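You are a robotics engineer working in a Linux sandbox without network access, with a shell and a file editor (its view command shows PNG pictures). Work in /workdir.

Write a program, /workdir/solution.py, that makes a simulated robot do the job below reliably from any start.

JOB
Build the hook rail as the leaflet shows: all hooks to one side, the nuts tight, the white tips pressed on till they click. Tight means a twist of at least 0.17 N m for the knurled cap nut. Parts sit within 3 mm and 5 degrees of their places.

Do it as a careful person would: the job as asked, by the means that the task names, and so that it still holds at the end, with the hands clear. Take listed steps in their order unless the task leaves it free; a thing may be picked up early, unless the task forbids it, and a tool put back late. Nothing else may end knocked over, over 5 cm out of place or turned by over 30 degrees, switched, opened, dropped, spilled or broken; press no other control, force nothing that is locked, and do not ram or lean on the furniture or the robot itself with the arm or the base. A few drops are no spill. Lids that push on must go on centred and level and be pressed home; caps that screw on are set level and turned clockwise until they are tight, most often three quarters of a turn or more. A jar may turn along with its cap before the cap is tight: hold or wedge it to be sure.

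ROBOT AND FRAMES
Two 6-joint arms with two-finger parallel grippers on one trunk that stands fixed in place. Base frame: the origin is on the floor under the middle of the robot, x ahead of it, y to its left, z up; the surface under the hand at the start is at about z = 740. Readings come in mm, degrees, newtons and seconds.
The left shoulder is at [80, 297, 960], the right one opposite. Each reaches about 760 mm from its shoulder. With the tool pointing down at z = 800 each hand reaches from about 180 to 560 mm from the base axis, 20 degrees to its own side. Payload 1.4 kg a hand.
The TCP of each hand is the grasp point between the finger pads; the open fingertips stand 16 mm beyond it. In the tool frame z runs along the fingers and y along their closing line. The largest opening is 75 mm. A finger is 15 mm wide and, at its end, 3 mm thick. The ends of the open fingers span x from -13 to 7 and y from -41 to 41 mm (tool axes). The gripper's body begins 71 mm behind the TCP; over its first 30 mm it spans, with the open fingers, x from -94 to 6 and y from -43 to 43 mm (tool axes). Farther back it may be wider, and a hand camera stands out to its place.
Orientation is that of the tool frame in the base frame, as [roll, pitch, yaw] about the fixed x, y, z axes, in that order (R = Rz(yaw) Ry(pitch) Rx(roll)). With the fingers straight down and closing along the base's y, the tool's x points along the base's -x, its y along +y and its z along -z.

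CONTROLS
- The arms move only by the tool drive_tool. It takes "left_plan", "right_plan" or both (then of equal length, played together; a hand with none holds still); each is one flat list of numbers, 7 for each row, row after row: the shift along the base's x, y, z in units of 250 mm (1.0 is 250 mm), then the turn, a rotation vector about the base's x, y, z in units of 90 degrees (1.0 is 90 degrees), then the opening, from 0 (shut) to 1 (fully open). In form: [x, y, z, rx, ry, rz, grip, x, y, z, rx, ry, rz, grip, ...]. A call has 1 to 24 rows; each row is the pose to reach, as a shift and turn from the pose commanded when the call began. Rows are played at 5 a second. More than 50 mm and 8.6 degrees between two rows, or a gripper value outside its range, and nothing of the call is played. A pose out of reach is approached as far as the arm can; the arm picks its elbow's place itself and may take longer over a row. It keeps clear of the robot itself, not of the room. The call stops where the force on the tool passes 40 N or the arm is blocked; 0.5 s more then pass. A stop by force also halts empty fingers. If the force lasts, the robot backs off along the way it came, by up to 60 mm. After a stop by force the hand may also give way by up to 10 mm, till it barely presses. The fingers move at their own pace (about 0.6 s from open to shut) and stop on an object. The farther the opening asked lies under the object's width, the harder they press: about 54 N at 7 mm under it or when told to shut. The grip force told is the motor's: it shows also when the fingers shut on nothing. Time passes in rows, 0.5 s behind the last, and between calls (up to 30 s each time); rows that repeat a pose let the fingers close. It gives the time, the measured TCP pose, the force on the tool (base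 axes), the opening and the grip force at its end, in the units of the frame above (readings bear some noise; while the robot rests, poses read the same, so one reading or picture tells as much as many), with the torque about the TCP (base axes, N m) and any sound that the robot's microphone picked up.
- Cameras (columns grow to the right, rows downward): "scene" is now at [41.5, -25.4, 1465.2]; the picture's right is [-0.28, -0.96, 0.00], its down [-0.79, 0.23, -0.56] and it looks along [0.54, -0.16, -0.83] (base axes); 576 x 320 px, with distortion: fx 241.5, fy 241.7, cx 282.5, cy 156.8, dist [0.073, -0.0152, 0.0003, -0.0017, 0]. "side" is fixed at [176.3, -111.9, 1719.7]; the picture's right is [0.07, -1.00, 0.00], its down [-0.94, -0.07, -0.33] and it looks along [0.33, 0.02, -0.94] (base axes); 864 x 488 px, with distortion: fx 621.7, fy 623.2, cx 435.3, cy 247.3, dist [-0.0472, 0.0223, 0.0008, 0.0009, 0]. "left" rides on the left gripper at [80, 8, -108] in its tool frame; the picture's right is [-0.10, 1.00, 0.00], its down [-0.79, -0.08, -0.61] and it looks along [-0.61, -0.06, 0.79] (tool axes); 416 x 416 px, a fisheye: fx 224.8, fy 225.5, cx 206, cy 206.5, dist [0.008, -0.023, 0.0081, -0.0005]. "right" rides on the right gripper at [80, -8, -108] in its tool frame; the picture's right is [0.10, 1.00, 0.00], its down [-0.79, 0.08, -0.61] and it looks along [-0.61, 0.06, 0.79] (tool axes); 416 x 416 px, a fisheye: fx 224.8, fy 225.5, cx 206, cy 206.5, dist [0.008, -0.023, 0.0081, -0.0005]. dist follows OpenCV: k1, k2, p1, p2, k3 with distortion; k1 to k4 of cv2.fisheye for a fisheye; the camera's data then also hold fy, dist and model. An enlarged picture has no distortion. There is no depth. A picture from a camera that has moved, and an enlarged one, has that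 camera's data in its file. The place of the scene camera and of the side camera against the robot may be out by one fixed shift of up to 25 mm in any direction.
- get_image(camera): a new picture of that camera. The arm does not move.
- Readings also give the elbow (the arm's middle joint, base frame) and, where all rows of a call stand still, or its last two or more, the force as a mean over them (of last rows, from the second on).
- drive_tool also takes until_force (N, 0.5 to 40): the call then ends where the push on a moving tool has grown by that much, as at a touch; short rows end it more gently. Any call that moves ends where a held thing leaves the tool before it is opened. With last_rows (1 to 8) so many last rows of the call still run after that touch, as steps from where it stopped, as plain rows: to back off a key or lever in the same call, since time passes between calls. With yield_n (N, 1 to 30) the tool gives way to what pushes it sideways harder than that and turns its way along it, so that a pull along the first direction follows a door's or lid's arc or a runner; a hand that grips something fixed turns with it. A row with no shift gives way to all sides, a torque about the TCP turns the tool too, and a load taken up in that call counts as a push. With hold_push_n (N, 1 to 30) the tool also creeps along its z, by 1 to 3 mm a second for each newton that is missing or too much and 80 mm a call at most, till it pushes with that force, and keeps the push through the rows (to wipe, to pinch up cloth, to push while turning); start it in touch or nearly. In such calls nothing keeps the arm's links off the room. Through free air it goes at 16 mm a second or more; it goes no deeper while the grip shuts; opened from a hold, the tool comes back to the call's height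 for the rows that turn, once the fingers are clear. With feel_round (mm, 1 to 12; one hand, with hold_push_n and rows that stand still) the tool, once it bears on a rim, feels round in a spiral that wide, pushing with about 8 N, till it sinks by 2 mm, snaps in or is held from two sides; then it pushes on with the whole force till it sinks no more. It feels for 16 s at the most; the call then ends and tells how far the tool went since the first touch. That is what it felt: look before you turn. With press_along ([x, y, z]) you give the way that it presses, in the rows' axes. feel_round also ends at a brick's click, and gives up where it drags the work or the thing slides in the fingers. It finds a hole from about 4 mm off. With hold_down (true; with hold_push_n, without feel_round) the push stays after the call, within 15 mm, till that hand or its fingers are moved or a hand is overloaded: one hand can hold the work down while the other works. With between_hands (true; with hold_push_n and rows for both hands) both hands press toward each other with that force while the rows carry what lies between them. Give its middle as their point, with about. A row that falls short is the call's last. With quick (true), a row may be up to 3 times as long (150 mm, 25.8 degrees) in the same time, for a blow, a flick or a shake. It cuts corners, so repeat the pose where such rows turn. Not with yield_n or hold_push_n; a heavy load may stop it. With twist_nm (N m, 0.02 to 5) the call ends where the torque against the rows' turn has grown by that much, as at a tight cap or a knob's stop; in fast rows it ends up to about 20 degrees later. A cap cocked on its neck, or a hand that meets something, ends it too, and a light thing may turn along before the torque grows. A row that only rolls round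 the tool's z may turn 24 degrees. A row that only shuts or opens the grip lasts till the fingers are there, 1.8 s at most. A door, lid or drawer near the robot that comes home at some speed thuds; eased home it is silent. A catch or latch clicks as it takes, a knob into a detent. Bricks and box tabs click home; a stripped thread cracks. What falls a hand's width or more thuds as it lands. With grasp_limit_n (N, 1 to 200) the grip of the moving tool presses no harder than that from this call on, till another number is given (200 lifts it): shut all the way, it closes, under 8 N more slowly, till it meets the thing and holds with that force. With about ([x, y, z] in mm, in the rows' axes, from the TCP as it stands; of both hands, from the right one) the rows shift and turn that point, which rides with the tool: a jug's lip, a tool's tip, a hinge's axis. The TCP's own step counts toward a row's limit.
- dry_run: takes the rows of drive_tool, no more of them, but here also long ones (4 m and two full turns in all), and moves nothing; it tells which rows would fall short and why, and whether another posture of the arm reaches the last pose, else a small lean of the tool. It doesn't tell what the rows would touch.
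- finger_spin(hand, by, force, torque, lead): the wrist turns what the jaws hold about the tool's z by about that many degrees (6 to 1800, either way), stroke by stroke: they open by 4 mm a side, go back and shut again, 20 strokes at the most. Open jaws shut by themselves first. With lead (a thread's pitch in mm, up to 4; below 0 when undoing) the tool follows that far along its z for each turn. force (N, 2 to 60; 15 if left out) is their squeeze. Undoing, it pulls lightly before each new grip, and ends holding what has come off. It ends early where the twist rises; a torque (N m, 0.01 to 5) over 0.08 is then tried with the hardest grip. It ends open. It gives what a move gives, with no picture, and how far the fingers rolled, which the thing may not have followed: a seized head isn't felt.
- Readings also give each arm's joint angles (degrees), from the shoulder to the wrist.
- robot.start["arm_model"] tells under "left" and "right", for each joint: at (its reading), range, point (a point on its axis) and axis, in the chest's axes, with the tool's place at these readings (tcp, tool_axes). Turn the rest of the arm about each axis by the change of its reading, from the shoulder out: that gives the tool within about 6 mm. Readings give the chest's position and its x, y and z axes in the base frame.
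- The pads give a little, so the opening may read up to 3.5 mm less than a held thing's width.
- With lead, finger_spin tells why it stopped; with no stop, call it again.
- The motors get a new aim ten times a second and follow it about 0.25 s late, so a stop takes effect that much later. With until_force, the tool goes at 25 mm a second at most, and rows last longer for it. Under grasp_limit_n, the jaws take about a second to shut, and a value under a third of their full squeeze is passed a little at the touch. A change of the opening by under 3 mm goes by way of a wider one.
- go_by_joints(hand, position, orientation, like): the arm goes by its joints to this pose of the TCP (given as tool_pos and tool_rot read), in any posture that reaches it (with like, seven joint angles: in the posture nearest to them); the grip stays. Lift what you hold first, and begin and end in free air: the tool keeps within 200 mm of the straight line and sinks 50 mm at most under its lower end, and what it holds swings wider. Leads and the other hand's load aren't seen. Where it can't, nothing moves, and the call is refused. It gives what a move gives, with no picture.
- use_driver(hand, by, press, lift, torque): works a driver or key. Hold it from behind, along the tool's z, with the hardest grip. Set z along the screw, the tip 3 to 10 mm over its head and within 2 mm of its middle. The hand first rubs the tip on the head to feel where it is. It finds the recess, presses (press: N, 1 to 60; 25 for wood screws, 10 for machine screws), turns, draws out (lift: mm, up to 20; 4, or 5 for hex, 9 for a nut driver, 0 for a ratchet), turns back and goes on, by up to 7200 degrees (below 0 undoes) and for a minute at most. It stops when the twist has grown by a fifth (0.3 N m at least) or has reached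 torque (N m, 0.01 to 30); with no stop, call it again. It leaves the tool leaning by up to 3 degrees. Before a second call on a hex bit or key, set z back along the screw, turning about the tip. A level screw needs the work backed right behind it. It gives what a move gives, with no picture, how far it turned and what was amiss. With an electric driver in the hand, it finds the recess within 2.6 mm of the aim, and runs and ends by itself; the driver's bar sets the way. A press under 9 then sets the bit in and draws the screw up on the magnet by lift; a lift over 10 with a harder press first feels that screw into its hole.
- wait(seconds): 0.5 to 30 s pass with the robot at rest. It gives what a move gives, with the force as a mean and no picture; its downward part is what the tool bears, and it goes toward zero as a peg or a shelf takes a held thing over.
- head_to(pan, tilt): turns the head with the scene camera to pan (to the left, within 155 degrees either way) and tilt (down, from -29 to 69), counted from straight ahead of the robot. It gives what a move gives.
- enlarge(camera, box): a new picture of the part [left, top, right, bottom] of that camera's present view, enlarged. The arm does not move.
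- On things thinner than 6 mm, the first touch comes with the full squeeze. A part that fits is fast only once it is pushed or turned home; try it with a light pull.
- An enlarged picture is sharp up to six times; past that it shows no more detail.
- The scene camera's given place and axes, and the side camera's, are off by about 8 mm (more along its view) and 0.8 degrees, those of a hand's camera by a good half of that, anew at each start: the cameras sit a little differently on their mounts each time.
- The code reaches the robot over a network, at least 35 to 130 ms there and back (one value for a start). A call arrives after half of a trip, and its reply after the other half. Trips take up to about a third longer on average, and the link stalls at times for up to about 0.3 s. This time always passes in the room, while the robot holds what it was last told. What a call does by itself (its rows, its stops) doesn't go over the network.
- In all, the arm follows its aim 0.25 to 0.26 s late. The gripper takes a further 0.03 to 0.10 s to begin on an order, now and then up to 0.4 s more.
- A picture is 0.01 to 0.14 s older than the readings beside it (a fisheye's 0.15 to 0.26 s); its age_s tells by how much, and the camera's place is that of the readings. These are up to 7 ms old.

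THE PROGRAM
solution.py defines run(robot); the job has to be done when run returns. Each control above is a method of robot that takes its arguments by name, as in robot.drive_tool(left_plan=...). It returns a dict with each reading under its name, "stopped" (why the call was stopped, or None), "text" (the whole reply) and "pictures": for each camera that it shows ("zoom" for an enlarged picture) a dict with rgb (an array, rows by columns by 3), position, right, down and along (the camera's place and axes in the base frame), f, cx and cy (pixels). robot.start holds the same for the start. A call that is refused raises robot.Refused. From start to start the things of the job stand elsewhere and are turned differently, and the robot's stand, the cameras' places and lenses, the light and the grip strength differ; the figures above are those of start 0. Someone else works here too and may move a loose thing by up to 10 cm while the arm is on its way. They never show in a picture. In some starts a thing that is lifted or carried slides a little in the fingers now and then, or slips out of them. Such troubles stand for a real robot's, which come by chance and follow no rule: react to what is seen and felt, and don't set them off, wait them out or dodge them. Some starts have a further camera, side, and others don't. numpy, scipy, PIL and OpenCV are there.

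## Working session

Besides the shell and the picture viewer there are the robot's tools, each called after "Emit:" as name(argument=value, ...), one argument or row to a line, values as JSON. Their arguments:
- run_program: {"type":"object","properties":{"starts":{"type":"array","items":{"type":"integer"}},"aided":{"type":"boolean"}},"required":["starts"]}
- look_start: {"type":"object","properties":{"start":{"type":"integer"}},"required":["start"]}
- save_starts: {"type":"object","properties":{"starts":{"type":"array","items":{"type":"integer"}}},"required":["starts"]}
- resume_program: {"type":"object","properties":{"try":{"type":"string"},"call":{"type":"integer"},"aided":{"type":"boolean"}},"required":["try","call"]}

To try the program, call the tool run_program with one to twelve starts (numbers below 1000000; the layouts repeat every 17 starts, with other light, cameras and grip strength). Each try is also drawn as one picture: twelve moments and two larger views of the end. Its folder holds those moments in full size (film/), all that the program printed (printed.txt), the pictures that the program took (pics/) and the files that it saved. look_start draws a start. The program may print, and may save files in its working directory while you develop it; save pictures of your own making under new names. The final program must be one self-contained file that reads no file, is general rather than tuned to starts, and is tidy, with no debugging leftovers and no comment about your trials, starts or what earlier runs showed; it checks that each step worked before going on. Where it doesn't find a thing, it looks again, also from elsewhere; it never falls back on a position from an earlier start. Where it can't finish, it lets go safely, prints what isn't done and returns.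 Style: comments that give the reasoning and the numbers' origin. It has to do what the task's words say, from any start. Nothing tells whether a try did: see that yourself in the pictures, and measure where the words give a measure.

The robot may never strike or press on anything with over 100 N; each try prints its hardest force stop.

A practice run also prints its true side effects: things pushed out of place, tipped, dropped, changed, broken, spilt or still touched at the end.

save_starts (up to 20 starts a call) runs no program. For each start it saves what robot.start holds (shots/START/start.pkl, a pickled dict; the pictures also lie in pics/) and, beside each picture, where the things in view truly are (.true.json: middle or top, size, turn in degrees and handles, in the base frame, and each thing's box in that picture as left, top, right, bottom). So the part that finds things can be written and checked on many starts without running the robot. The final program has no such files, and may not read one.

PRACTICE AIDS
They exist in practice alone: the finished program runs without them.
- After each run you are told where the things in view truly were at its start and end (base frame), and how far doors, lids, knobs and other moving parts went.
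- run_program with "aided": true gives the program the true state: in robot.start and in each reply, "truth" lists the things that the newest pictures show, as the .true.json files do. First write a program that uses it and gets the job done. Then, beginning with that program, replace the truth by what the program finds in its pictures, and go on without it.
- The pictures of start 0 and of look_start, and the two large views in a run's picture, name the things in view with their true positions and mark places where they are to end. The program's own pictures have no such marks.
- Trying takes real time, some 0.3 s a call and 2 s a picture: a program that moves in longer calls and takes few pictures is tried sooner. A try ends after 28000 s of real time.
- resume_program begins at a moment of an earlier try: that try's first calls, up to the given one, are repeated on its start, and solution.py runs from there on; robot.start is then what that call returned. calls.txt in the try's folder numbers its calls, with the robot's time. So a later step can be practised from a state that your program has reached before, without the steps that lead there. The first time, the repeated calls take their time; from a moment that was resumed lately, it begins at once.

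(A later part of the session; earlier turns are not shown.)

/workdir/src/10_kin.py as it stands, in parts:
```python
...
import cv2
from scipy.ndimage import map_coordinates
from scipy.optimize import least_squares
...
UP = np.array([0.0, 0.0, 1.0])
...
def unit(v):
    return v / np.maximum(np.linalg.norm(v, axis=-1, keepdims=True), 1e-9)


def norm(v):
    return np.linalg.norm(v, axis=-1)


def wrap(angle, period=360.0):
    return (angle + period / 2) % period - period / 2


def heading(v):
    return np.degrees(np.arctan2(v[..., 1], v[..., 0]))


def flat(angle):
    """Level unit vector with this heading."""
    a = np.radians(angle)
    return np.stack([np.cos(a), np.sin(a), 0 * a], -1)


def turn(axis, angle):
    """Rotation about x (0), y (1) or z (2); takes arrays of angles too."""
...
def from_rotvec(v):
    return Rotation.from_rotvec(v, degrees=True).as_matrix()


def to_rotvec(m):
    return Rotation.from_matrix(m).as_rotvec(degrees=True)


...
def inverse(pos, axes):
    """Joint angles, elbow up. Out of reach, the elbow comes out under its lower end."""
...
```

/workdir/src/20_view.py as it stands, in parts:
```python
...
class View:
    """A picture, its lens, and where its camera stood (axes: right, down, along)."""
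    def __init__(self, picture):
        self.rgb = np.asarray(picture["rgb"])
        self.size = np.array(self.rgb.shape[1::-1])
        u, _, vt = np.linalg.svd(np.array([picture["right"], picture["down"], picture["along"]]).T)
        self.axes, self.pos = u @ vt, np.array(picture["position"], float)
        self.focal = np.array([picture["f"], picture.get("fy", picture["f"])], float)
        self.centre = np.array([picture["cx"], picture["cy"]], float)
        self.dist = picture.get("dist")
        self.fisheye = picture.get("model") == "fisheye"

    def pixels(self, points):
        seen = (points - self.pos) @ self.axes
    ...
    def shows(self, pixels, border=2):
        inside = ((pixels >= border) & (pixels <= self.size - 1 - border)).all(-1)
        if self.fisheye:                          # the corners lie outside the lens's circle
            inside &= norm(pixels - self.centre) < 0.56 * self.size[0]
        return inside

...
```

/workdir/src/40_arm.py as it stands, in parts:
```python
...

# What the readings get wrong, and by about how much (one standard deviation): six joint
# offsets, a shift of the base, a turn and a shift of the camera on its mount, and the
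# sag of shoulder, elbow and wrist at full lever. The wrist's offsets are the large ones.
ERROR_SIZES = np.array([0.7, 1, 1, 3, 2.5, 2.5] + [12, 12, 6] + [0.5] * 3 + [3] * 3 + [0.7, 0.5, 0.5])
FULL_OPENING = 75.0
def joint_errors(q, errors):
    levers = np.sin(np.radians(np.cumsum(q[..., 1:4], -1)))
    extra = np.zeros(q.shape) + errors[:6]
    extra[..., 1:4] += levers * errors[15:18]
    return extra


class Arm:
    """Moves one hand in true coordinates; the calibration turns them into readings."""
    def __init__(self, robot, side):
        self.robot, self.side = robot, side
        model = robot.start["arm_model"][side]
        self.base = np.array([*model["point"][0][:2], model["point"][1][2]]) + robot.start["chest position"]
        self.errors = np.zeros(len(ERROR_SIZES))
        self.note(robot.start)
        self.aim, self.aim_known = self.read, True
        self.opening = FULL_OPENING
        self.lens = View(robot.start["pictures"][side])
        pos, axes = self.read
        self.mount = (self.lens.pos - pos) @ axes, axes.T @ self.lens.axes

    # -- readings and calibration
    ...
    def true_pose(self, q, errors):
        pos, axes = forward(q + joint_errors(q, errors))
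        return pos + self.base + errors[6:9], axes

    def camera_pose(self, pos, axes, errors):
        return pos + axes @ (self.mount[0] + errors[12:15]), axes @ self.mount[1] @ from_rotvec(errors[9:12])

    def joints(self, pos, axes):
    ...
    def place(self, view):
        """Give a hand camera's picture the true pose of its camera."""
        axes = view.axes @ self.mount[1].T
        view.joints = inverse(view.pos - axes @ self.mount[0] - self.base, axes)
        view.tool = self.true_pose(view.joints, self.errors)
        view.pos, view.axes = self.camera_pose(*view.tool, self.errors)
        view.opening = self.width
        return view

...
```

View /workdir/pics/m1.png

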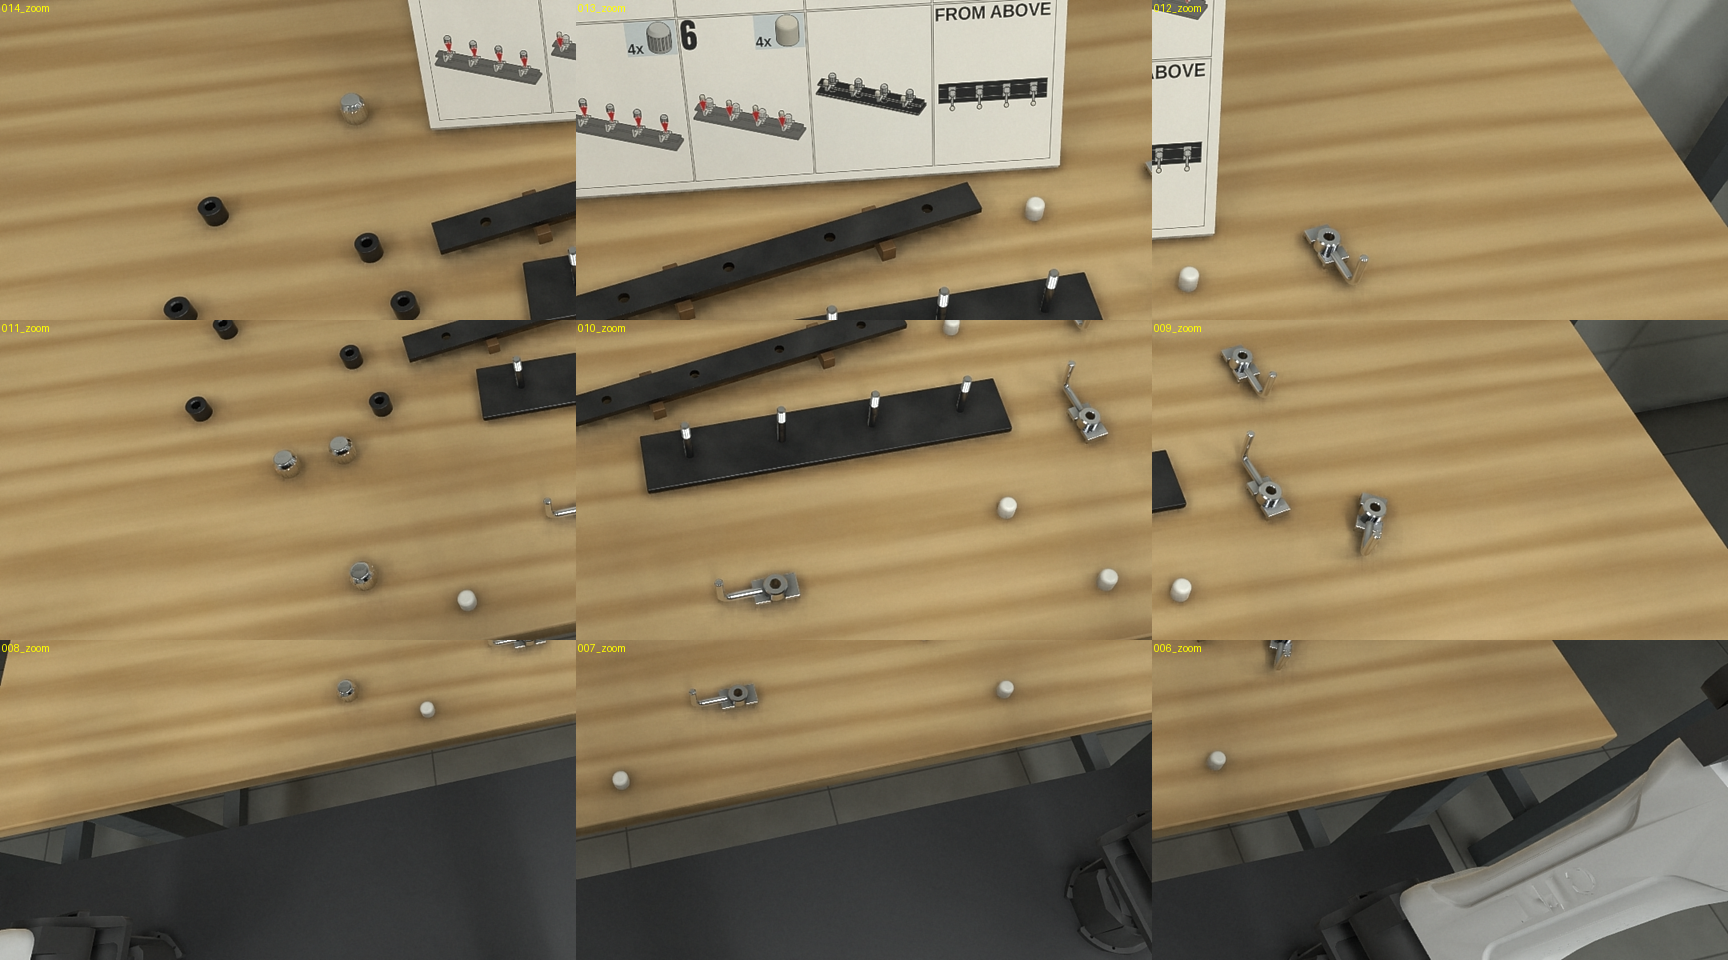

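View /workdir/pics/m.png

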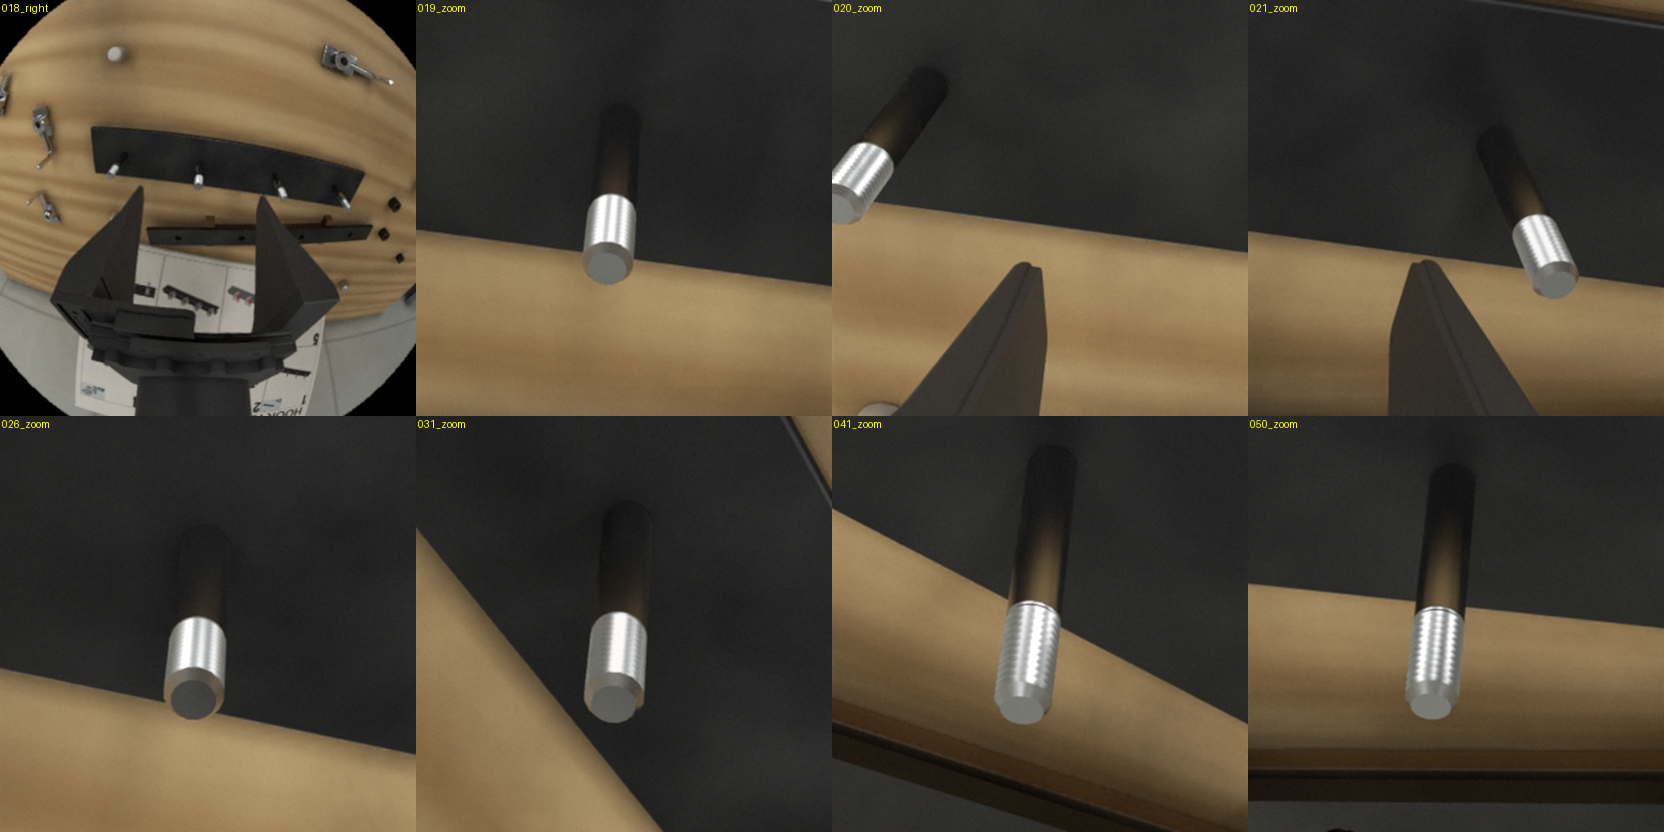

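```bash
cd /workdir
cat > lib.py <<'E'
import glob,pickle,json,sys
for f in sorted(glob.glob('/workdir/src/*.py')): exec(compile(open(f).read(),f,'exec'))
from PIL import Image
class Fake:
    def __init__(s,start): s.start=start
def load_pic(png):
    d=json.load(open(png[:-4]+'.json'));d['rgb']=np.array(Image.open(png).convert('RGB'));return d
def sheet(ims,cols,out='/workdir/pics/m.png',scale=1):
    ims=[cv2.resize(np.ascontiguousarray(i),None,fx=scale,fy=scale,interpolation=cv2.INTER_AREA if scale<1 else cv2.INTER_CUBIC) for i in ims]
    h=max(i.shape[0] for i in ims);w=max(i.shape[1] for i in ims)
    W=np.zeros((h*((len(ims)+cols-1)//cols),w*min(cols,len(ims)),3),np.uint8)
    for k,i in enumerate(ims): W[h*(k//cols):h*(k//cols)+i.shape[0],w*(k%cols):w*(k%cols)+i.shape[1]]=i
    Image.fromarray(W).save(out)
E
cat > t.py <<'E'
from lib import *
ims=[]
for s in (0,5):
    d=pickle.load(open(f'runs/007_start{s}/data.pkl','rb'))
    A=Arm(Fake(d['start']),'right')
    v=A.place(View(d['cal'][0][1]))
    y,z=np.meshgrid(np.arange(-80,80,.25),np.arange(-100,30,.25))
    P=np.stack([7+0*y,y,z],-1)@v.tool[1].T+v.tool[0]
    px=v.pixels(P).astype(np.float32)
    im=cv2.remap(v.rgb,px[...,0],px[...,1],cv2.INTER_CUBIC)
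    im=(255*(im/255.)**.6).astype(np.uint8)
    for k in range(0,640,40): im[::4,k]=(255,0,0)
    for k in range(0,520,40): im[k,::4]=(255,0,0)
    ims.append(im)
sheet(ims,2)
print(json.load(open('runs/007_start0/pics/019_zoom.json')))
E
python3 t.py
```

```text
{'position': [377.0, -187.9, 973.0], 'right': [-0.1012, 0.9949, 0.0014], 'down': [0.7866, 0.0791, 0.6123], 'along': [0.6092, 0.0631, -0.7906], 'f': 1309.8, 'cx': 235.6, 'cy': 376.8, 'age_s': 0.222}
```

View /workdir/pics/m.png

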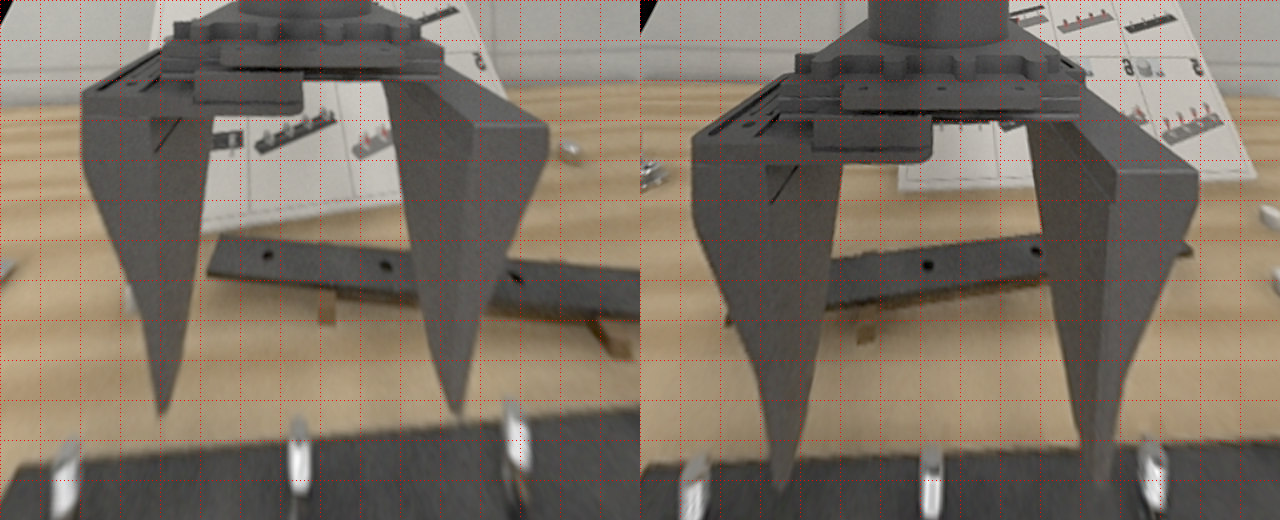

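```bash
cd /workdir && cat > src/15_shapes.py <<'E'


# ---------------------------------------------------------------- shapes
# Every thing is a few convex solids. They give the edges to look for in a picture,
# tell what hides what, and tell how near the hand would come.

def segment(start, end, step):
    """Points along a straight edge, each followed by the edge's direction."""
    count = max(1, int(round(norm(end - start) / step)))
    points = start + np.outer((np.arange(count) + 0.5) / count, end - start)
    return np.c_[points, np.tile(unit(end - start), (count, 1))]


def circle(radius, height, step):
    around = np.linspace(0, 360, max(8, int(2 * np.pi * radius / step)), endpoint=False)
    return np.c_[flat(around) * radius + UP * height, flat(around + 90)]


class Lathe:
    """A turned solid: (radius, height) pairs from its foot up. On a smooth one only
    the outline shows, on the others every rim."""

    def __init__(self, profile, at=(0, 0, 0), axes=np.eye(3), bore=0.0, smooth=False):
        self.radii, self.heights = np.array(profile, float).T
        self.at, self.axes, self.bore, self.smooth = np.array(at, float), axes, bore, smooth

    def gap(self, points):
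        local = (points - self.at) @ self.axes
        z = local[..., 2]
        return np.maximum(norm(local[..., :2]) - np.interp(z, self.heights, self.radii),
                          np.maximum(self.heights[0] - z, z - self.heights[-1]))

    def edges(self, eye, step):
        eye = (eye - self.at) @ self.axes
        r, z = self.radii, self.heights
        # A face is seen where the cosine of the angle from the eye's side exceeds its limit.
        limits = (r[:-1] - (z[:-1] - eye[2]) * np.diff(r) / np.diff(z)) / norm(eye[:2])
        limits = np.r_[2 * np.sign(eye[2] - z[0]), limits, 2 * np.sign(z[-1] - eye[2])]
        found = [circle(self.bore, z[-1], step)] if self.bore else []
        for i in range(len(r)):
            rim = circle(r[i], z[i], step)
            cosine = rim[:, :2] @ unit(eye[:2]) / r[i]
            below, above = cosine > limits[i], cosine > limits[i + 1]
            found.append(rim[below ^ above if self.smooth else below | above])
            if abs(limits[i + 1]) < 1:
                for way in flat(heading(eye) + np.degrees(np.arccos(limits[i + 1])) * np.array([-1, 1])):
                    found.append(segment(way * r[i] + UP * z[i], way * r[i + 1] + UP * z[i + 1], step))
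        found = np.concatenate(found)
        return np.c_[found[:, :3] @ self.axes.T + self.at, found[:, 3:] @ self.axes.T]


class Hull:
    """The convex solid round these corners."""

    def __init__(self, corners):
        hull = ConvexHull(corners)
        self.planes = hull.equations
        self.creases = [hull.points[np.intersect1d(hull.simplices[a], hull.simplices[b])]
                        for a, others in enumerate(hull.neighbors) for b in others
                        if a < b and self.planes[a, :3] @ self.planes[b, :3] < 0.99]

    def gap(self, points):
        return (points @ self.planes[:, :3].T + self.planes[:, 3]).max(-1)

    def edges(self, eye, step):
        return np.concatenate([segment(a, b, step) for a, b in self.creases])


def block(xs, ys, zs):
    return Hull([(x, y, z) for x in xs for y in ys for z in zs])


def finger(side, opening, length):
    """The last `length` mm of a finger, in tool axes: straight on the camera's side,
    widening by 0.93 mm a mm on the other, and thickening by 0.25 mm a mm."""
    return Hull([(x, side * (opening / 2 + y), FINGERTIP - back)
                 for back in (0, length) for x in (7, -6 - 0.93 * back) for y in (0, 3 + 0.25 * back)])


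# The parts' sizes, measured in enlarged pictures. A part's origin is in the middle of
# its foot (a hook's: under its hub); a hook's prong lies along x, the rail along y.
FINGERTIP = 16.0
STUD_PLACES = np.outer([127.5, 42.5, -42.5, -127.5], [0, 1, 0])
STUD_TOP = 56.0
PRONG = np.array([47.5, 0.0, 0.0])
PRONG_TOP = 40.0


def stud(at):
    return [Lathe([(4, 6), (4, 38)], at, smooth=True), Lathe([(4, 38), (4, 54.7), (2.7, STUD_TOP)], at)]


SHAPES = {
    "stud": stud((0, 0, 0)),
    "plate": [block((-30, 30), (-170, 170), (0, 6))] + [solid for at in STUD_PLACES for solid in stud(at)],
    "bar": [block((-15, 15), (-170, 170), (0, 6))]
           + [Lathe([(4.5, 5), (4.5, 6)], at) for at in STUD_PLACES],
    "spacer": [Lathe([(10, 0), (10, 16)], bore=4.5)],
    "nut": [Lathe([(11, 0), (11, 18.5), (7.5, 22)])],
    "tip": [Lathe([(7.5, 0), (7.5, 13), (6.6, 15), (4.5, 16)], smooth=True)],
    "hook": [Lathe([(10, 4), (10, 15), (9, 16)], bore=4.5),
             block((-19, 19), (-11, 11), (4, 8)),
             Lathe([(3.5, 8), (3.5, 47.5)], (0, 0, 10), turn(1, 90), smooth=True),
             Lathe([(3.5, 10), (3.5, 38.8), (2.3, PRONG_TOP)], PRONG)],
}


class Thing:
    """Solids with a pose: a part, the fingers, or something in the way."""

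    def __init__(self, kind, pos, axes=np.eye(3), solids=None):
        self.kind, self.pos, self.axes = kind, np.array(pos, float), axes
        self.solids = SHAPES[kind] if solids is None else solids

    def at(self, pos, axes=None):
        return Thing(self.kind, pos, self.axes if axes is None else axes, self.solids)

    def world(self, points):
        return points @ self.axes.T + self.pos

    def gap(self, points):
        """About how far these points are from it; below 0 inside."""
        local = (points - self.pos) @ self.axes
        return np.min([solid.gap(local) for solid in self.solids], 0)

    @property
    def yaw(self):
        return heading(self.axes[:, 0])

    def edges(self, eye, step, cover=()):
        """Points on the edges that show from there, and the edges' directions."""
        found = np.concatenate([solid.edges((eye - self.pos) @ self.axes, step) for solid in self.solids])
        points = self.world(found[:, :3])
        rays = points[:, None] + unit(eye - points)[:, None] * np.geomspace(0.5, 90, 30)[:, None]
        seen = self.gap(rays).min(1) > -0.15
        for other in cover:
            seen &= other.gap(rays).min(1) > 0.7
        return points[seen], found[seen, 3:] @ self.axes.T
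E
cat > src/25_fit.py <<'E'


# ---------------------------------------------------------------- fitting a shape to a picture

DIRECTIONS = 12          # edge directions told apart in the coarse search
CLEAR_EDGE = 0.12        # a step of this share of the brightness counts as a full edge
DARK = 25.0              # added to the brightness, so that grain in black doesn't count


def outline(view, thing, step, cover):
    """The thing's edge points within the picture, their pixels and unit normals."""
    points, ways = thing.edges(view.pos, step, cover)
    px = view.pixels(points)
    along = unit(view.pixels(points + 0.05 * ways) - px)
    inside = view.shows(px, 3)
    return points[inside], px[inside], (along[:, ::-1] * [1, -1])[inside]


def motion(view, thing, points):
    """Pixels that these points move for each mm of shift and degree of turn of the thing."""
    moves = [np.broadcast_to(e, points.shape) for e in np.eye(3)]
    moves += [np.radians(np.cross(e, points - thing.pos)) for e in np.eye(3)]
    px = view.pixels(points)
    return np.stack([(view.pixels(points + 0.01 * m) - px) / 0.01 for m in moves], -1)


def edge_maps(view, shrink):
    """For each direction, how clearly an edge runs that way near each pixel (0 to 1)."""
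    image = cv2.GaussianBlur(view.rgb.astype(np.float32), (0, 0), 0.4 + 0.6 * shrink)
    small = cv2.warpAffine(np.log(image + DARK), np.diag([1 / shrink] * 3)[:2], tuple((view.size / shrink).astype(int)))
    dy, dx = np.gradient(small, axis=(0, 1))
    xx, yy, xy = (dx * dx).mean(2), (dy * dy).mean(2), (dx * dy).mean(2)
    maps = []
    for a in np.arange(DIRECTIONS) * 2 * np.pi / DIRECTIONS:
        across = np.sqrt(np.maximum((xx - yy) * np.cos(a) + 2 * xy * np.sin(a), 0))
        maps.append(3 * across / (3 * across + CLEAR_EDGE))
    return np.array(maps, np.float32)


def search(view, thing, reach, turns=(0,), grain=0.7, step=1.5, cover=(), level=True):
    """Slide the outline over the picture, up to `reach` mm and at each of these turns,
    to where it meets the most edges. With `level` the thing keeps its height."""
    middle = thing.edges(view.pos, 4 * step)[0].mean(0)
    rates = motion(view, thing, middle)[:, :3] * [1, 1, 0 if level else 1]
    scale = np.linalg.norm(rates, 2)
    shrink = max(1.0, grain * scale)
    half = int(np.ceil(reach * scale / shrink))
    maps = np.pad(edge_maps(view, shrink), ((0, 0), (half, half + 2), (half, half + 2)))
    grid = np.stack(np.meshgrid(*[np.arange(-half, half + 1)] * 2), -1) * shrink
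    shifts = grid @ np.linalg.pinv(rates).T
    # Of two equal matches the nearer one is the likelier.
    favour = np.where(norm(shifts) <= reach, 1 - 0.1 * (norm(shifts) / reach) ** 2, 0)
    best, best_score = thing, 0.0
    for angle in turns:
        trial = thing.at(thing.pos, turn(2, angle) @ thing.axes)
        _, px, normals = outline(view, trial, step, cover)
        kinds = np.round(heading(normals) / 180 * DIRECTIONS).astype(int) % DIRECTIONS
        total = np.zeros(favour.shape, np.float32)
        for kind, (x, y) in zip(kinds, np.round(px / shrink).astype(int)):
            total += maps[kind, y:y + 2 * half + 1, x:x + 2 * half + 1]
        scores = total * favour / max(len(px), 1)
        if scores.max() > best_score:
            best_score = scores.max()
            best = trial.at(thing.pos + shifts.reshape(-1, 3)[scores.argmax()])
    return best


def find_edges(image, px, normals, reach):
    """Across each outline point, the offset in pixels of the best edge and its clearness."""
    offsets = np.arange(-np.ceil(reach) - 2, np.ceil(reach) + 2.1, 0.5)
    profile = 0
    for aside in (-2, 0, 2):
        at = px[:, None] + normals[:, None] * offsets[:, None] + aside * (normals[:, ::-1] * [1, -1])[:, None]
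        profile += cv2.remap(image, at.astype(np.float32), None, cv2.INTER_LINEAR, borderMode=cv2.BORDER_REPLICATE) / 3
    steps = norm(profile[:, 4:] - profile[:, :-4]) / (norm(profile).mean(1, keepdims=True) + np.sqrt(3) * DARK)
    before, here, after = steps[:, :-2], steps[:, 1:-1], steps[:, 2:]
    clear = np.where((here >= before) & (here > after), 2 * here / (2 * here + CLEAR_EDGE), 0)
    exact = offsets[3:-3] + 0.25 * (before - after) / np.minimum(before - 2 * here + after, -1e-9)
    pick = np.arange(len(px)), (clear * np.exp(-0.5 * (offsets[3:-3] / reach) ** 2 * 2)).argmax(1)
    return np.clip(exact[pick], -2 * reach, 2 * reach), clear[pick]


def refine(view, thing, spread, step=0.8, cover=(), prior=None):
    """Draw the outline onto the nearest edges. `spread` is how far the pose may differ
    from the prior one: three shifts and three turns. The result's `match` is the share
    of its outline that lies on a clear edge."""
    prior = prior or thing
    spread = np.array(spread, float) + 1e-4
    image = cv2.GaussianBlur(view.rgb.astype(np.float32), (0, 0), 1.0)
    scale = np.linalg.norm(motion(view, thing, thing.pos)[:, :3], 2)
    match = 0.0
    for reach in np.maximum(np.array([1.0, 0.7, 0.5, 0.4, 0.3, 0.3]) * scale, [3, 2.5, 2, 1.5, 1.5, 1.5]):
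        points, px, normals = outline(view, thing, step, cover)
        if len(points) < 10:
            match = 0.0
            break
        offsets, clear = find_edges(image, px, normals, reach)
        rates = np.einsum("ni,nij->nj", normals, motion(view, thing, points))
        drift = np.r_[thing.pos - prior.pos, to_rotvec(thing.axes @ prior.axes.T)]
        change = np.zeros(6)
        for _ in range(4):
            misses = (offsets - rates @ change) / reach
            # Neighbouring points err alike, so the outline counts as 25 readings to a pixel.
            weights = clear ** 2 / (1 + (2 * misses) ** 2) ** 2 * 25 / len(points)
            change = np.linalg.solve((rates.T * weights) @ rates + np.diag(spread ** -2.0),
                                     (rates.T * weights) @ offsets - drift / spread ** 2)
        thing = thing.at(thing.pos + change[:3], from_rotvec(change[3:]) @ thing.axes)
        match = np.mean((clear > 0.35) & (np.abs(misses) < 0.7))
    thing.match = match
    return thing
E
sed -i 's/^from scipy.ndimage import map_coordinates/from scipy.spatial import ConvexHull/' src/10_kin.py
cat >> lib.py <<'E'
def draw(view,things,cover=(),gamma=.7,text='',step=.8,up=1):
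    im=(255*(view.rgb/255.)**gamma).astype(np.uint8)
    if up!=1: im=cv2.resize(im,None,fx=up,fy=up,interpolation=cv2.INTER_CUBIC)
    for t in things:
        for x,y in (outline(view,t,step,cover)[1]+.5)*up-.5:
            im[int(round(y)),int(round(x))]=(255,0,0)
    cv2.putText(im,text,(3,14),0,.45,(0,255,255),1)
    return im
E
cat > t.py <<'E'
from lib import *
ims=[]
for s in (0,5,7,11):
    d=pickle.load(open(f'runs/007_start{s}/data.pkl','rb'))
    A=Arm(Fake(d['start']),'right')
    for sg,p in zip((-1,1),d['cal'][0][2][1:]):
        v=A.place(View(p))
        t=Thing('f',*v.tool,[finger(sg,75,40)])
        t1=search(v,t,10,level=False);t2=refine(v,t1,[3,3,3,.3,.3,.3],prior=t)
        print(s,sg,((t2.pos-t.pos)@t.axes).round(1),round(t2.match,2))
        ims.append(draw(v,[t2]))
sheet(ims,4)
E
python3 t.py
```

```text
0 -1 [-6.3 -2.4 -4.8] 0.27
0 1 [-6.2 -1.2 -3.5] 0.3
5 -1 [ 1.2 -4.6 -0.3] 0.34
5 1 [ 0.1 -4.   1.4] 0.3
7 -1 [-2.   1.9 -0.6] 0.36
7 1 [-1.4  4.3 -2.1] 0.26
11 -1 [-0.5 -4.2 -1.5] 0.22
11 1 [-1.1 -1.8  0.1] 0.27
```

View /workdir/pics/m.png

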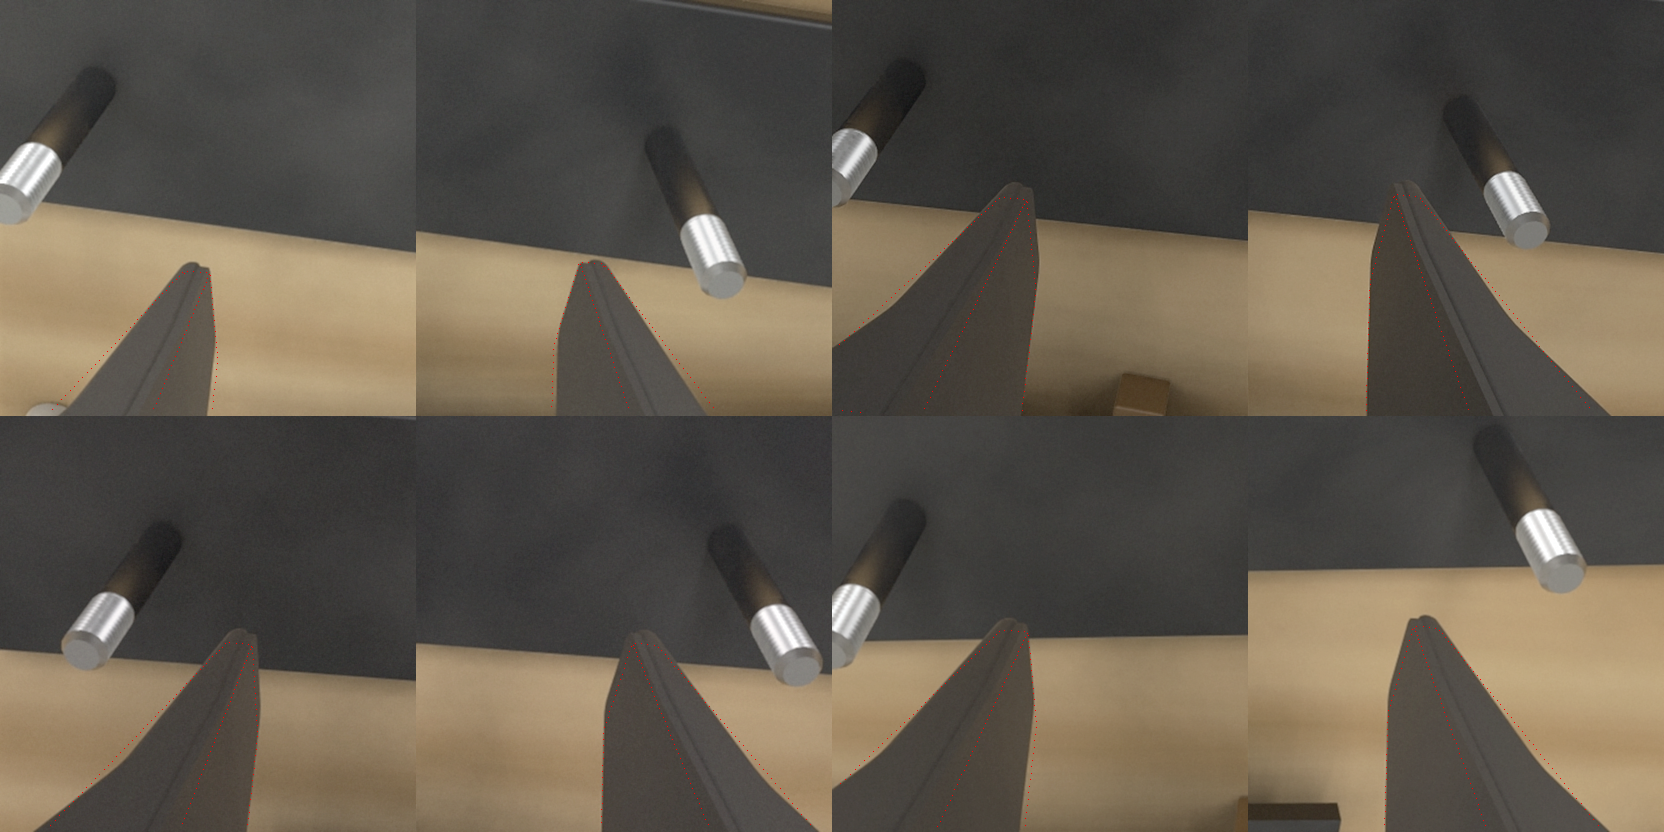

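```bash
cd /workdir && python3 - <<'E'
s=open('src/25_fit.py').read()
i=s.index('def refine')
s=s[:i]+'''def refine(views, thing, spread, step=0.8, cover=(), prior=None):
    """Draw the outline onto the nearest edges. `spread` is how far the pose may differ
    from the prior one: three shifts and three turns. The result's `match` is the share
    of its outline that lies on a clear edge."""
    prior = prior or thing
    spread = np.array(spread, float) + 1e-4
    images = [cv2.GaussianBlur(view.rgb.astype(np.float32), (0, 0), 1.0) for view in views]
    for reach_mm, least in ((1.0, 3), (0.7, 2.5), (0.5, 2), (0.4, 1.5), (0.3, 1.5), (0.3, 1.5)):
        found = [np.zeros((0, 9))]
        for view, image in zip(views, images):
            points, px, normals = outline(view, thing, step, cover)
            if len(points):
                rates = np.einsum("ni,nij->nj", normals, motion(view, thing, points))
                reach = max(reach_mm * norm(rates[:, :3]).mean(), least)
                found.append(np.c_[(*find_edges(image, px, normals, reach), np.full(len(px), reach), rates)])
        found = np.concatenate(found)
        if len(found) < 10:
            return thing.at(thing.pos)
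        (offsets, clear, reach), rates = found[:, :3].T, found[:, 3:]
        drift = np.r_[thing.pos - prior.pos, to_rotvec(thing.axes @ prior.axes.T)]
        change = np.zeros(6)
        for _ in range(4):
            misses = (offsets - rates @ change) / reach
            # Neighbouring points err alike, so the outline counts as 50 readings to a pixel.
            weights = clear ** 2 / (1 + (2 * misses) ** 2) ** 2 * 50 / len(found)
            change = np.linalg.solve((rates.T * weights) @ rates + np.diag(spread ** -2.0),
                                     (rates.T * weights) @ offsets - drift / spread ** 2)
        thing = thing.at(thing.pos + change[:3], from_rotvec(change[3:]) @ thing.axes)
    thing.match = np.mean((clear > 0.35) & (np.abs(misses) < 0.7))
    thing.soft = np.sum(clear * np.exp(-(misses * reach) ** 2))
    return thing
'''
open('src/25_fit.py','w').write(s)
s=open('src/15_shapes.py').read()
s=s.replace('''if solids is None else solids
''','''if solids is None else solids
        self.match = 0.0
''')
open('src/15_shapes.py','w').write(s)
E
cat > t.py <<'E'
from lib import *
from scipy.optimize import minimize
D=[]
for s in (0,1,2,4,5,6,7,10,11,13,14,16):
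    d=pickle.load(open(f'runs/007_start{s}/data.pkl','rb'))
    if len(d['cal'][0][2])<3: continue
    A=Arm(Fake(d['start']),'right')
    vs=[A.place(View(p)) for p in d['cal'][0][2][1:]]
    t=Thing('f',*vs[0].tool,[finger(sg,75,25) for sg in (-1,1)])
    t1=search(vs[1],t,10,level=False);t2=refine(vs,t1,[3,3,3,.4,.4,.4],prior=t);t2=refine(vs,t2,[3,3,3,.4,.4,.4],prior=t)
    D.append([vs,t,t2])
def shape(p):
    return [Hull([(x,sg*(37.5+y),16-b) for b in (0,22) for x in (7,p[0]-p[1]*b) for y in (0,p[2]+p[3]*b)]) for sg in (-1,1)]
def cost(p,show=False):
    S=shape(p);c=0;o=[];ims=[]
    for vs,t,t2 in D[:12 if show else 6]:
        r=refine(vs,Thing('f',t2.pos,t2.axes,S),[3,3,3,.4,.4,.4],prior=t)
        c-=r.soft;o.append([*((r.pos-t.pos)@t.axes),*to_rotvec(t.axes.T@r.axes),r.match])
        if show: ims+=[draw(v,[r]) for v in vs]
    if show: print(np.round(o,1),np.mean(o,0).round(2));sheet([i[150:,60:360] for i in ims[:10]],5)
    return c
p0=np.array([-6,.93,3,.21])
r=minimize(cost,p0,method='Nelder-Mead',options=dict(maxfev=120,initial_simplex=[p0]+list(p0+np.diag([-1.5,.2,.4,-.03]))))
print(r.x,r.fun,cost(p0));cost(r.x,True)
E
time python3 t.py
```

```text
[-4.23246931  0.89568986  2.74144043  0.17289037] -576.745025703786 -287.53018300829524
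[[-4.1 -2.  -6.   0.3 -0.2 -0.   0.6]
 [-3.2 -2.4 -1.   0.2  0.   0.1  0.6]
 [ 1.7  2.8 -1.8 -0.5 -0.1  0.4  0.6]
 [ 6.7  2.2  3.5  0.1 -0.  -0.1  0.1]
 [ 1.8 -4.5  2.4  0.  -0.1  0.1  0.5]
 [ 0.8 -0.2 -3.1 -0.2 -0.1  0.2  0.6]
 [-1.3  4.8  1.4  0.  -0.   0.2  0.4]
 [ 1.9  2.3  0.9  0.  -0.  -0.   0.1]
 [ 0.6 -2.5  0.3  0.2 -0.1  0.1  0.3]
 [-1.5 -4.6 -3.4  0.4 -0.  -0.1  0.5]
 [ 2.   8.   3.4  0.   0.  -0.   0.4]
 [ 6.5  5.9  2.5 -0.1  0.1 -0.1  0.2]] [ 1.    0.81 -0.07  0.04 -0.04  0.06  0.42]
real	0m51.220s
user	0m49.724s
sys	0m0.283s
```

View /workdir/pics/m.png

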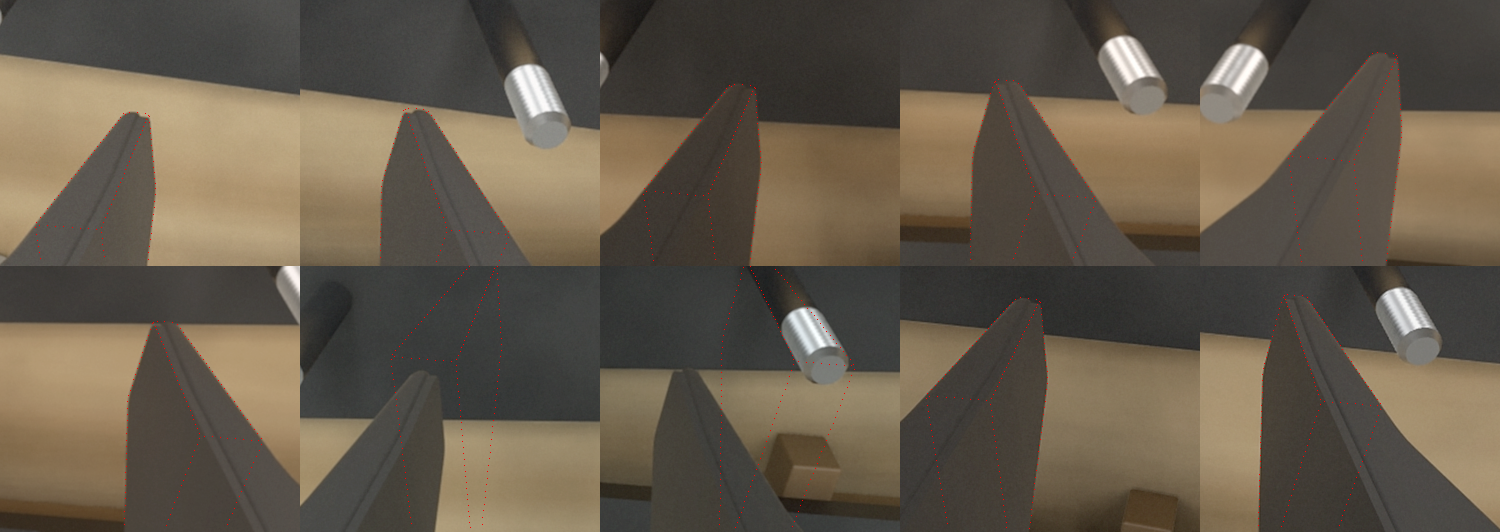

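```bash
cd /workdir && python3 - <<'E'
s=open('src/15_shapes.py').read()
i=s.index('def finger');j=s.index('# The parts')
s=s[:i]+'''def fingers(opening, length):
    """The last `length` mm of both fingers, in tool axes. As the hand's camera shows them,
    they are straight on its side, and widen and thicken evenly from a flat end."""
    return [Hull([(x, side * (opening / 2 + y), FINGERTIP - back) for back in (0, length)
                  for x in (7, -4.2 - 0.9 * back) for y in (0, 2.75 + 0.173 * back)]) for side in (-1, 1)]


'''+s[j:]
open('src/15_shapes.py','w').write(s)
s=open('src/40_arm.py').read()
s=s.replace('''# What the readings get wrong, and by about how much (one standard deviation): six joint
# offsets, a shift of the base, a turn and a shift of the camera on its mount, and the
# sag of shoulder, elbow and wrist at full lever. The wrist's offsets are the large ones.
ERROR_SIZES = np.array([0.7, 1, 1, 3, 2.5, 2.5] + [12, 12, 6] + [0.5] * 3 + [3] * 3 + [0.7, 0.5, 0.5])''',
'''# What the readings get wrong, and by about how much (one standard deviation): six joint
# offsets, a shift of the base against the head camera's survey, a turn of the camera
# about the TCP, and the sag of shoulder, elbow and wrist at full lever.
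ERROR_SIZES = np.array([0.7, 1, 1, 3, 2.5, 2.5] + [20, 20, 8] + [0.5] * 3 + [0.7, 0.5, 0.5])''')
s=s.replace('errors[15:18]','errors[12:15]')
s=s.replace('''        self.mount = (self.lens.pos - pos) @ axes, axes.T @ self.lens.axes
''','''        self.mount = self.told_mount = (self.lens.pos - pos) @ axes, axes.T @ self.lens.axes
        self.sightings = []
''')
s=s.replace('''        return pos + axes @ (self.mount[0] + errors[12:15]), axes @ self.mount[1] @ from_rotvec(errors[9:12])
''','''        axes = axes @ from_rotvec(errors[9:12])
        return pos + axes @ self.mount[0], axes @ self.mount[1]
''')
s=s.replace('''        axes = view.axes @ self.mount[1].T
        view.joints = inverse(view.pos - axes @ self.mount[0] - self.base, axes)
        view.tool''','''        if view.joints is None:
            axes = view.axes @ self.told_mount[1].T
            view.joints = inverse(view.pos - axes @ self.told_mount[0] - self.base, axes)
        view.tool''')
s=s.replace("        view.opening = self.width\n","")
s+='''
    def sight(self, view, point, mark, doubt):
        """Remember that this view shows a landmark there; doubt is along the line of sight."""
        self.sightings.append((view.joints, (point - view.pos) @ view.axes, mark, doubt))

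    def calibrate(self):
        """Find the errors with which all sightings of each landmark agree. A landmark is
        its place as the survey gives it: the height is exact, the rest good to some mm."""
        joints, seen, marks, doubts = (np.array(column) for column in zip(*self.sightings))
        marks, which = np.unique(marks, axis=0, return_inverse=True)
        rays, count = unit(seen), len(ERROR_SIZES)

        def misses(x):
            errors, moves = x[:count] * ERROR_SIZES, x[count:].reshape(-1, 2)
            pos, axes = self.camera_pose(*self.true_pose(joints, errors), errors)
            places = marks + np.pad(moves, ((0, 0), (0, 1))) * 6.0
            miss = np.einsum("ni,nij->nj", places[which.ravel()] - pos, axes) - seen
            deep = (miss * rays).sum(1, keepdims=True)
            miss = (miss - deep * rays) / 0.4 + deep * rays / doubts[:, None]
            return np.r_[(miss / (1 + (norm(miss)[:, None] / 3) ** 2) ** 0.25).ravel(), x]

        fit = least_squares(misses, np.r_[self.errors / ERROR_SIZES, np.zeros(2 * len(marks))])
        self.errors = fit.x[:count] * ERROR_SIZES
        self.fit = fit
        return marks + np.pad(fit.x[count:].reshape(-1, 2), ((0, 0), (0, 1))) * 6.0
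'''
open('src/40_arm.py','w').write(s)
s=open('src/20_view.py').read()
s=s.replace('''== "fisheye"
''','''== "fisheye"
        self.joints = self.tool = None            # a hand's picture: see Arm.place
''')
open('src/20_view.py','w').write(s)
E
cat > t.py <<'E'
from lib import *
np.set_printoptions(linewidth=200,suppress=True)
ims=[];D=[]
for s in (0,1,2,4,5,6,7,10,11,13,14,16):
    d=pickle.load(open(f'runs/007_start{s}/data.pkl','rb'))
    A=Arm(Fake(d['start']),'right')
    vs=[A.place(View(p)) for p in d['cal'][0][2][1:]]
    t=Thing('f',*vs[0].tool,fingers(75,22))
    t1=search(vs[0],t,12,level=False);t2=refine(vs,t1,[4,4,4,.4,.4,.4],prior=t);t2=refine(vs,t2,[4,4,4,.4,.4,.4],prior=t)
    v=vs[0];A.mount=(v.pos-t2.pos)@t2.axes,t2.axes.T@v.axes
    pl=[t for t in d['start']['truth'] if t['name']=='wall plate'][0];P=Thing('plate',[*pl['centre'][:2],740],turn(2,wrap(pl['yaw']+90,180)))
    S=P.world(STUD_PLACES);ms=[];V=[]
    for k,w,z in d['cal']:
        v=A.place(View(z[0]));g=Thing('stud',S[k])
        f=refine([v],search(v,g,30,level=False),[8,8,8,3,3,.01])
        A.sight(v,f.world(UP*50),S[k]+UP*50,3.);A.calibrate();ms.append(f.match);V.append((k,v))
    A.sightings=[];marks=None
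    for k,v in V:
        v=A.place(v);g=Thing('stud',S[k])
        f=refine([v],search(v,g,10,level=True),[3,3,3,.3,.3,.01])
        A.sight(v,f.world(UP*50),S[k]+UP*50,2.);ms.append(f.match)
        if s in (0,4,11): ims.append(draw(v,[f],text='%.2f'%f.match)[60:,100:320])
    m=A.calibrate();r=A.fit.fun[:3*len(V)].reshape(-1,3)
    print(s,'fing',((t2.pos-t.pos)@t.axes).round(1),round(t2.match,2),'match',np.round(min(ms),2),'err',A.errors.round(1),'res',norm(r).round(1),norm(np.diff(m[np.argsort(m[:,1])],axis=0)).round(1))
    D.append((A,S,V))
sheet(ims,8)
E
time python3 t.py
```

```text
0 fing [-4.1 -2.  -6. ] 0.65 match 0.5 err [ 0.1  0.   0.4 -1.2 -1.   2.2 -4.   2.4  1.7 -0.  -0.1 -0.  -0.1 -0.1  0.3] res [0.6 0.3 0.5 0.7 0.6 0.1 1. ] [85.9 85.3 86.3]
1 fing [-3.2 -2.4 -1. ] 0.62 match 0.43 err [ 0.1  0.   0.4  0.9 -0.1  0.6  5.  -0.8  1.6 -0.2 -0.3 -0.2 -0.2  0.   0.4] res [0.6 0.9 0.4 0.7 0.6 0.5 0.5 0.7] [86.7 87.  87.3]
2 fing [ 1.7  2.8 -1.8] 0.56 match 0.53 err [ 0.1  0.2  0.3  0.8 -0.7  0.3  3.5  0.1 -0.5  0.1  0.   0.1 -0.2 -0.1  0.3] res [0.8 1.4 1.6 0.8 1.7 0.1 1.7] [86.  86.4 86.9]
4 fing [-4.9 -4.2 -3.1] 0.48 match 0.25 err [ 0.  -0.1  1.   0.9 -0.5 -3.6  5.4  1.7  0.6 -0.1 -0.2 -0.2 -0.7 -0.   0.3] res [1.3 1.6 1.5 0.8 0.8 0.3 0.7 1.8] [87.8 85.6 89. ]
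5 fing [ 1.8 -4.5  2.4] 0.55 match 0.55 err [-0.  -0.2  0.3  0.2  2.3  1.6  2.4 -7.2 -2.  -0.2  0.1 -0.3 -0.7  0.   0.2] res [0.9 0.7 0.7 0.7 1.2 0.2 1.4 1.7] [85.7 85.6 87.1]
6 fing [-1.5 -1.3  1.5] 0.32 match 0.56 err [ 0.1 -0.  -0.5 -1.   0.1  1.8 -5.2 -2.7 -2.8  0.2 -0.4 -0.2 -0.5  0.2 -0. ] res [1.4 1.2 0.8 1.3 1.2 0.6 1.2 3.3] [88.5 84.8 87.6]
7 fing [-0.6  2.1  0.7] 0.34 match 0.35 err [ 0.1 -0.5  0.4  1.  -2.5 -1.5  2.2  3.4 -2.3 -0.1 -0.  -0.1 -0.7  0.1  0.4] res [1.6 1.5 1.2 0.9 0.5 0.6 0.9 1.7] [86.  86.6 87. ]
10 fing [-1.6 -7.5 -4. ] 0.54 match 0.36 err [  0.   -0.3  -0.3  -2.2   1.4   0.5 -11.8  -5.7   0.2  -0.2  -0.3  -0.3  -0.4   0.1   0.2] res [0.8 1.1 1.  1.4 0.7 0.5 1.3 1.9] [86.  86.7 88.1]
11 fing [-0.  -4.8  1. ] 0.32 match 0.49 err [  0.   -0.1  -0.1  -3.6   0.7   1.4 -15.9  -3.2   0.3   0.3  -0.4   0.1   0.   -0.    0.1] res [0.8 1.9 1.8 1.  0.5 0.3 0.4 1.6] [86.1 85.3 87.2]
13 fing [-1.5 -4.6 -3.4] 0.54 match 0.45 err [ 0.2  0.1 -0.2 -0.8 -1.  -1.5 -5.9 -2.2 -0.3  0.  -0.4 -0.1 -0.4 -0.2  0.3] res [1.4 0.8 0.8 0.2 1.2 0.7 1.2 1.3] [86.2 86.3 88.5]
14 fing [2.4 4.7 2.2] 0.29 match 0.62 err [ 0.   0.2 -0.1 -0.3 -1.1 -3.3  0.1  0.3  4.1  0.3 -0.6  0.3  0.5  0.1 -0. ] res [0.7 3.  2.5 0.7 0.9 0.1 0.8] [86.1 84.6 83.7]
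16 fing [ 3.8 -4.1  2. ] 0.13 match 0.14 err [  0.4   1.2  -0.9   0.6  -4.6   2.9  -6.5   7.5 -10.    0.3   0.5   0.2   0.2  -0.3   0.1] res [3.3 2.9 2.4 3.9 4.5 1.3 1.9] [84.9 86.4 88. ]
real	0m12.037s
user	0m11.670s
sys	0m0.258s
```

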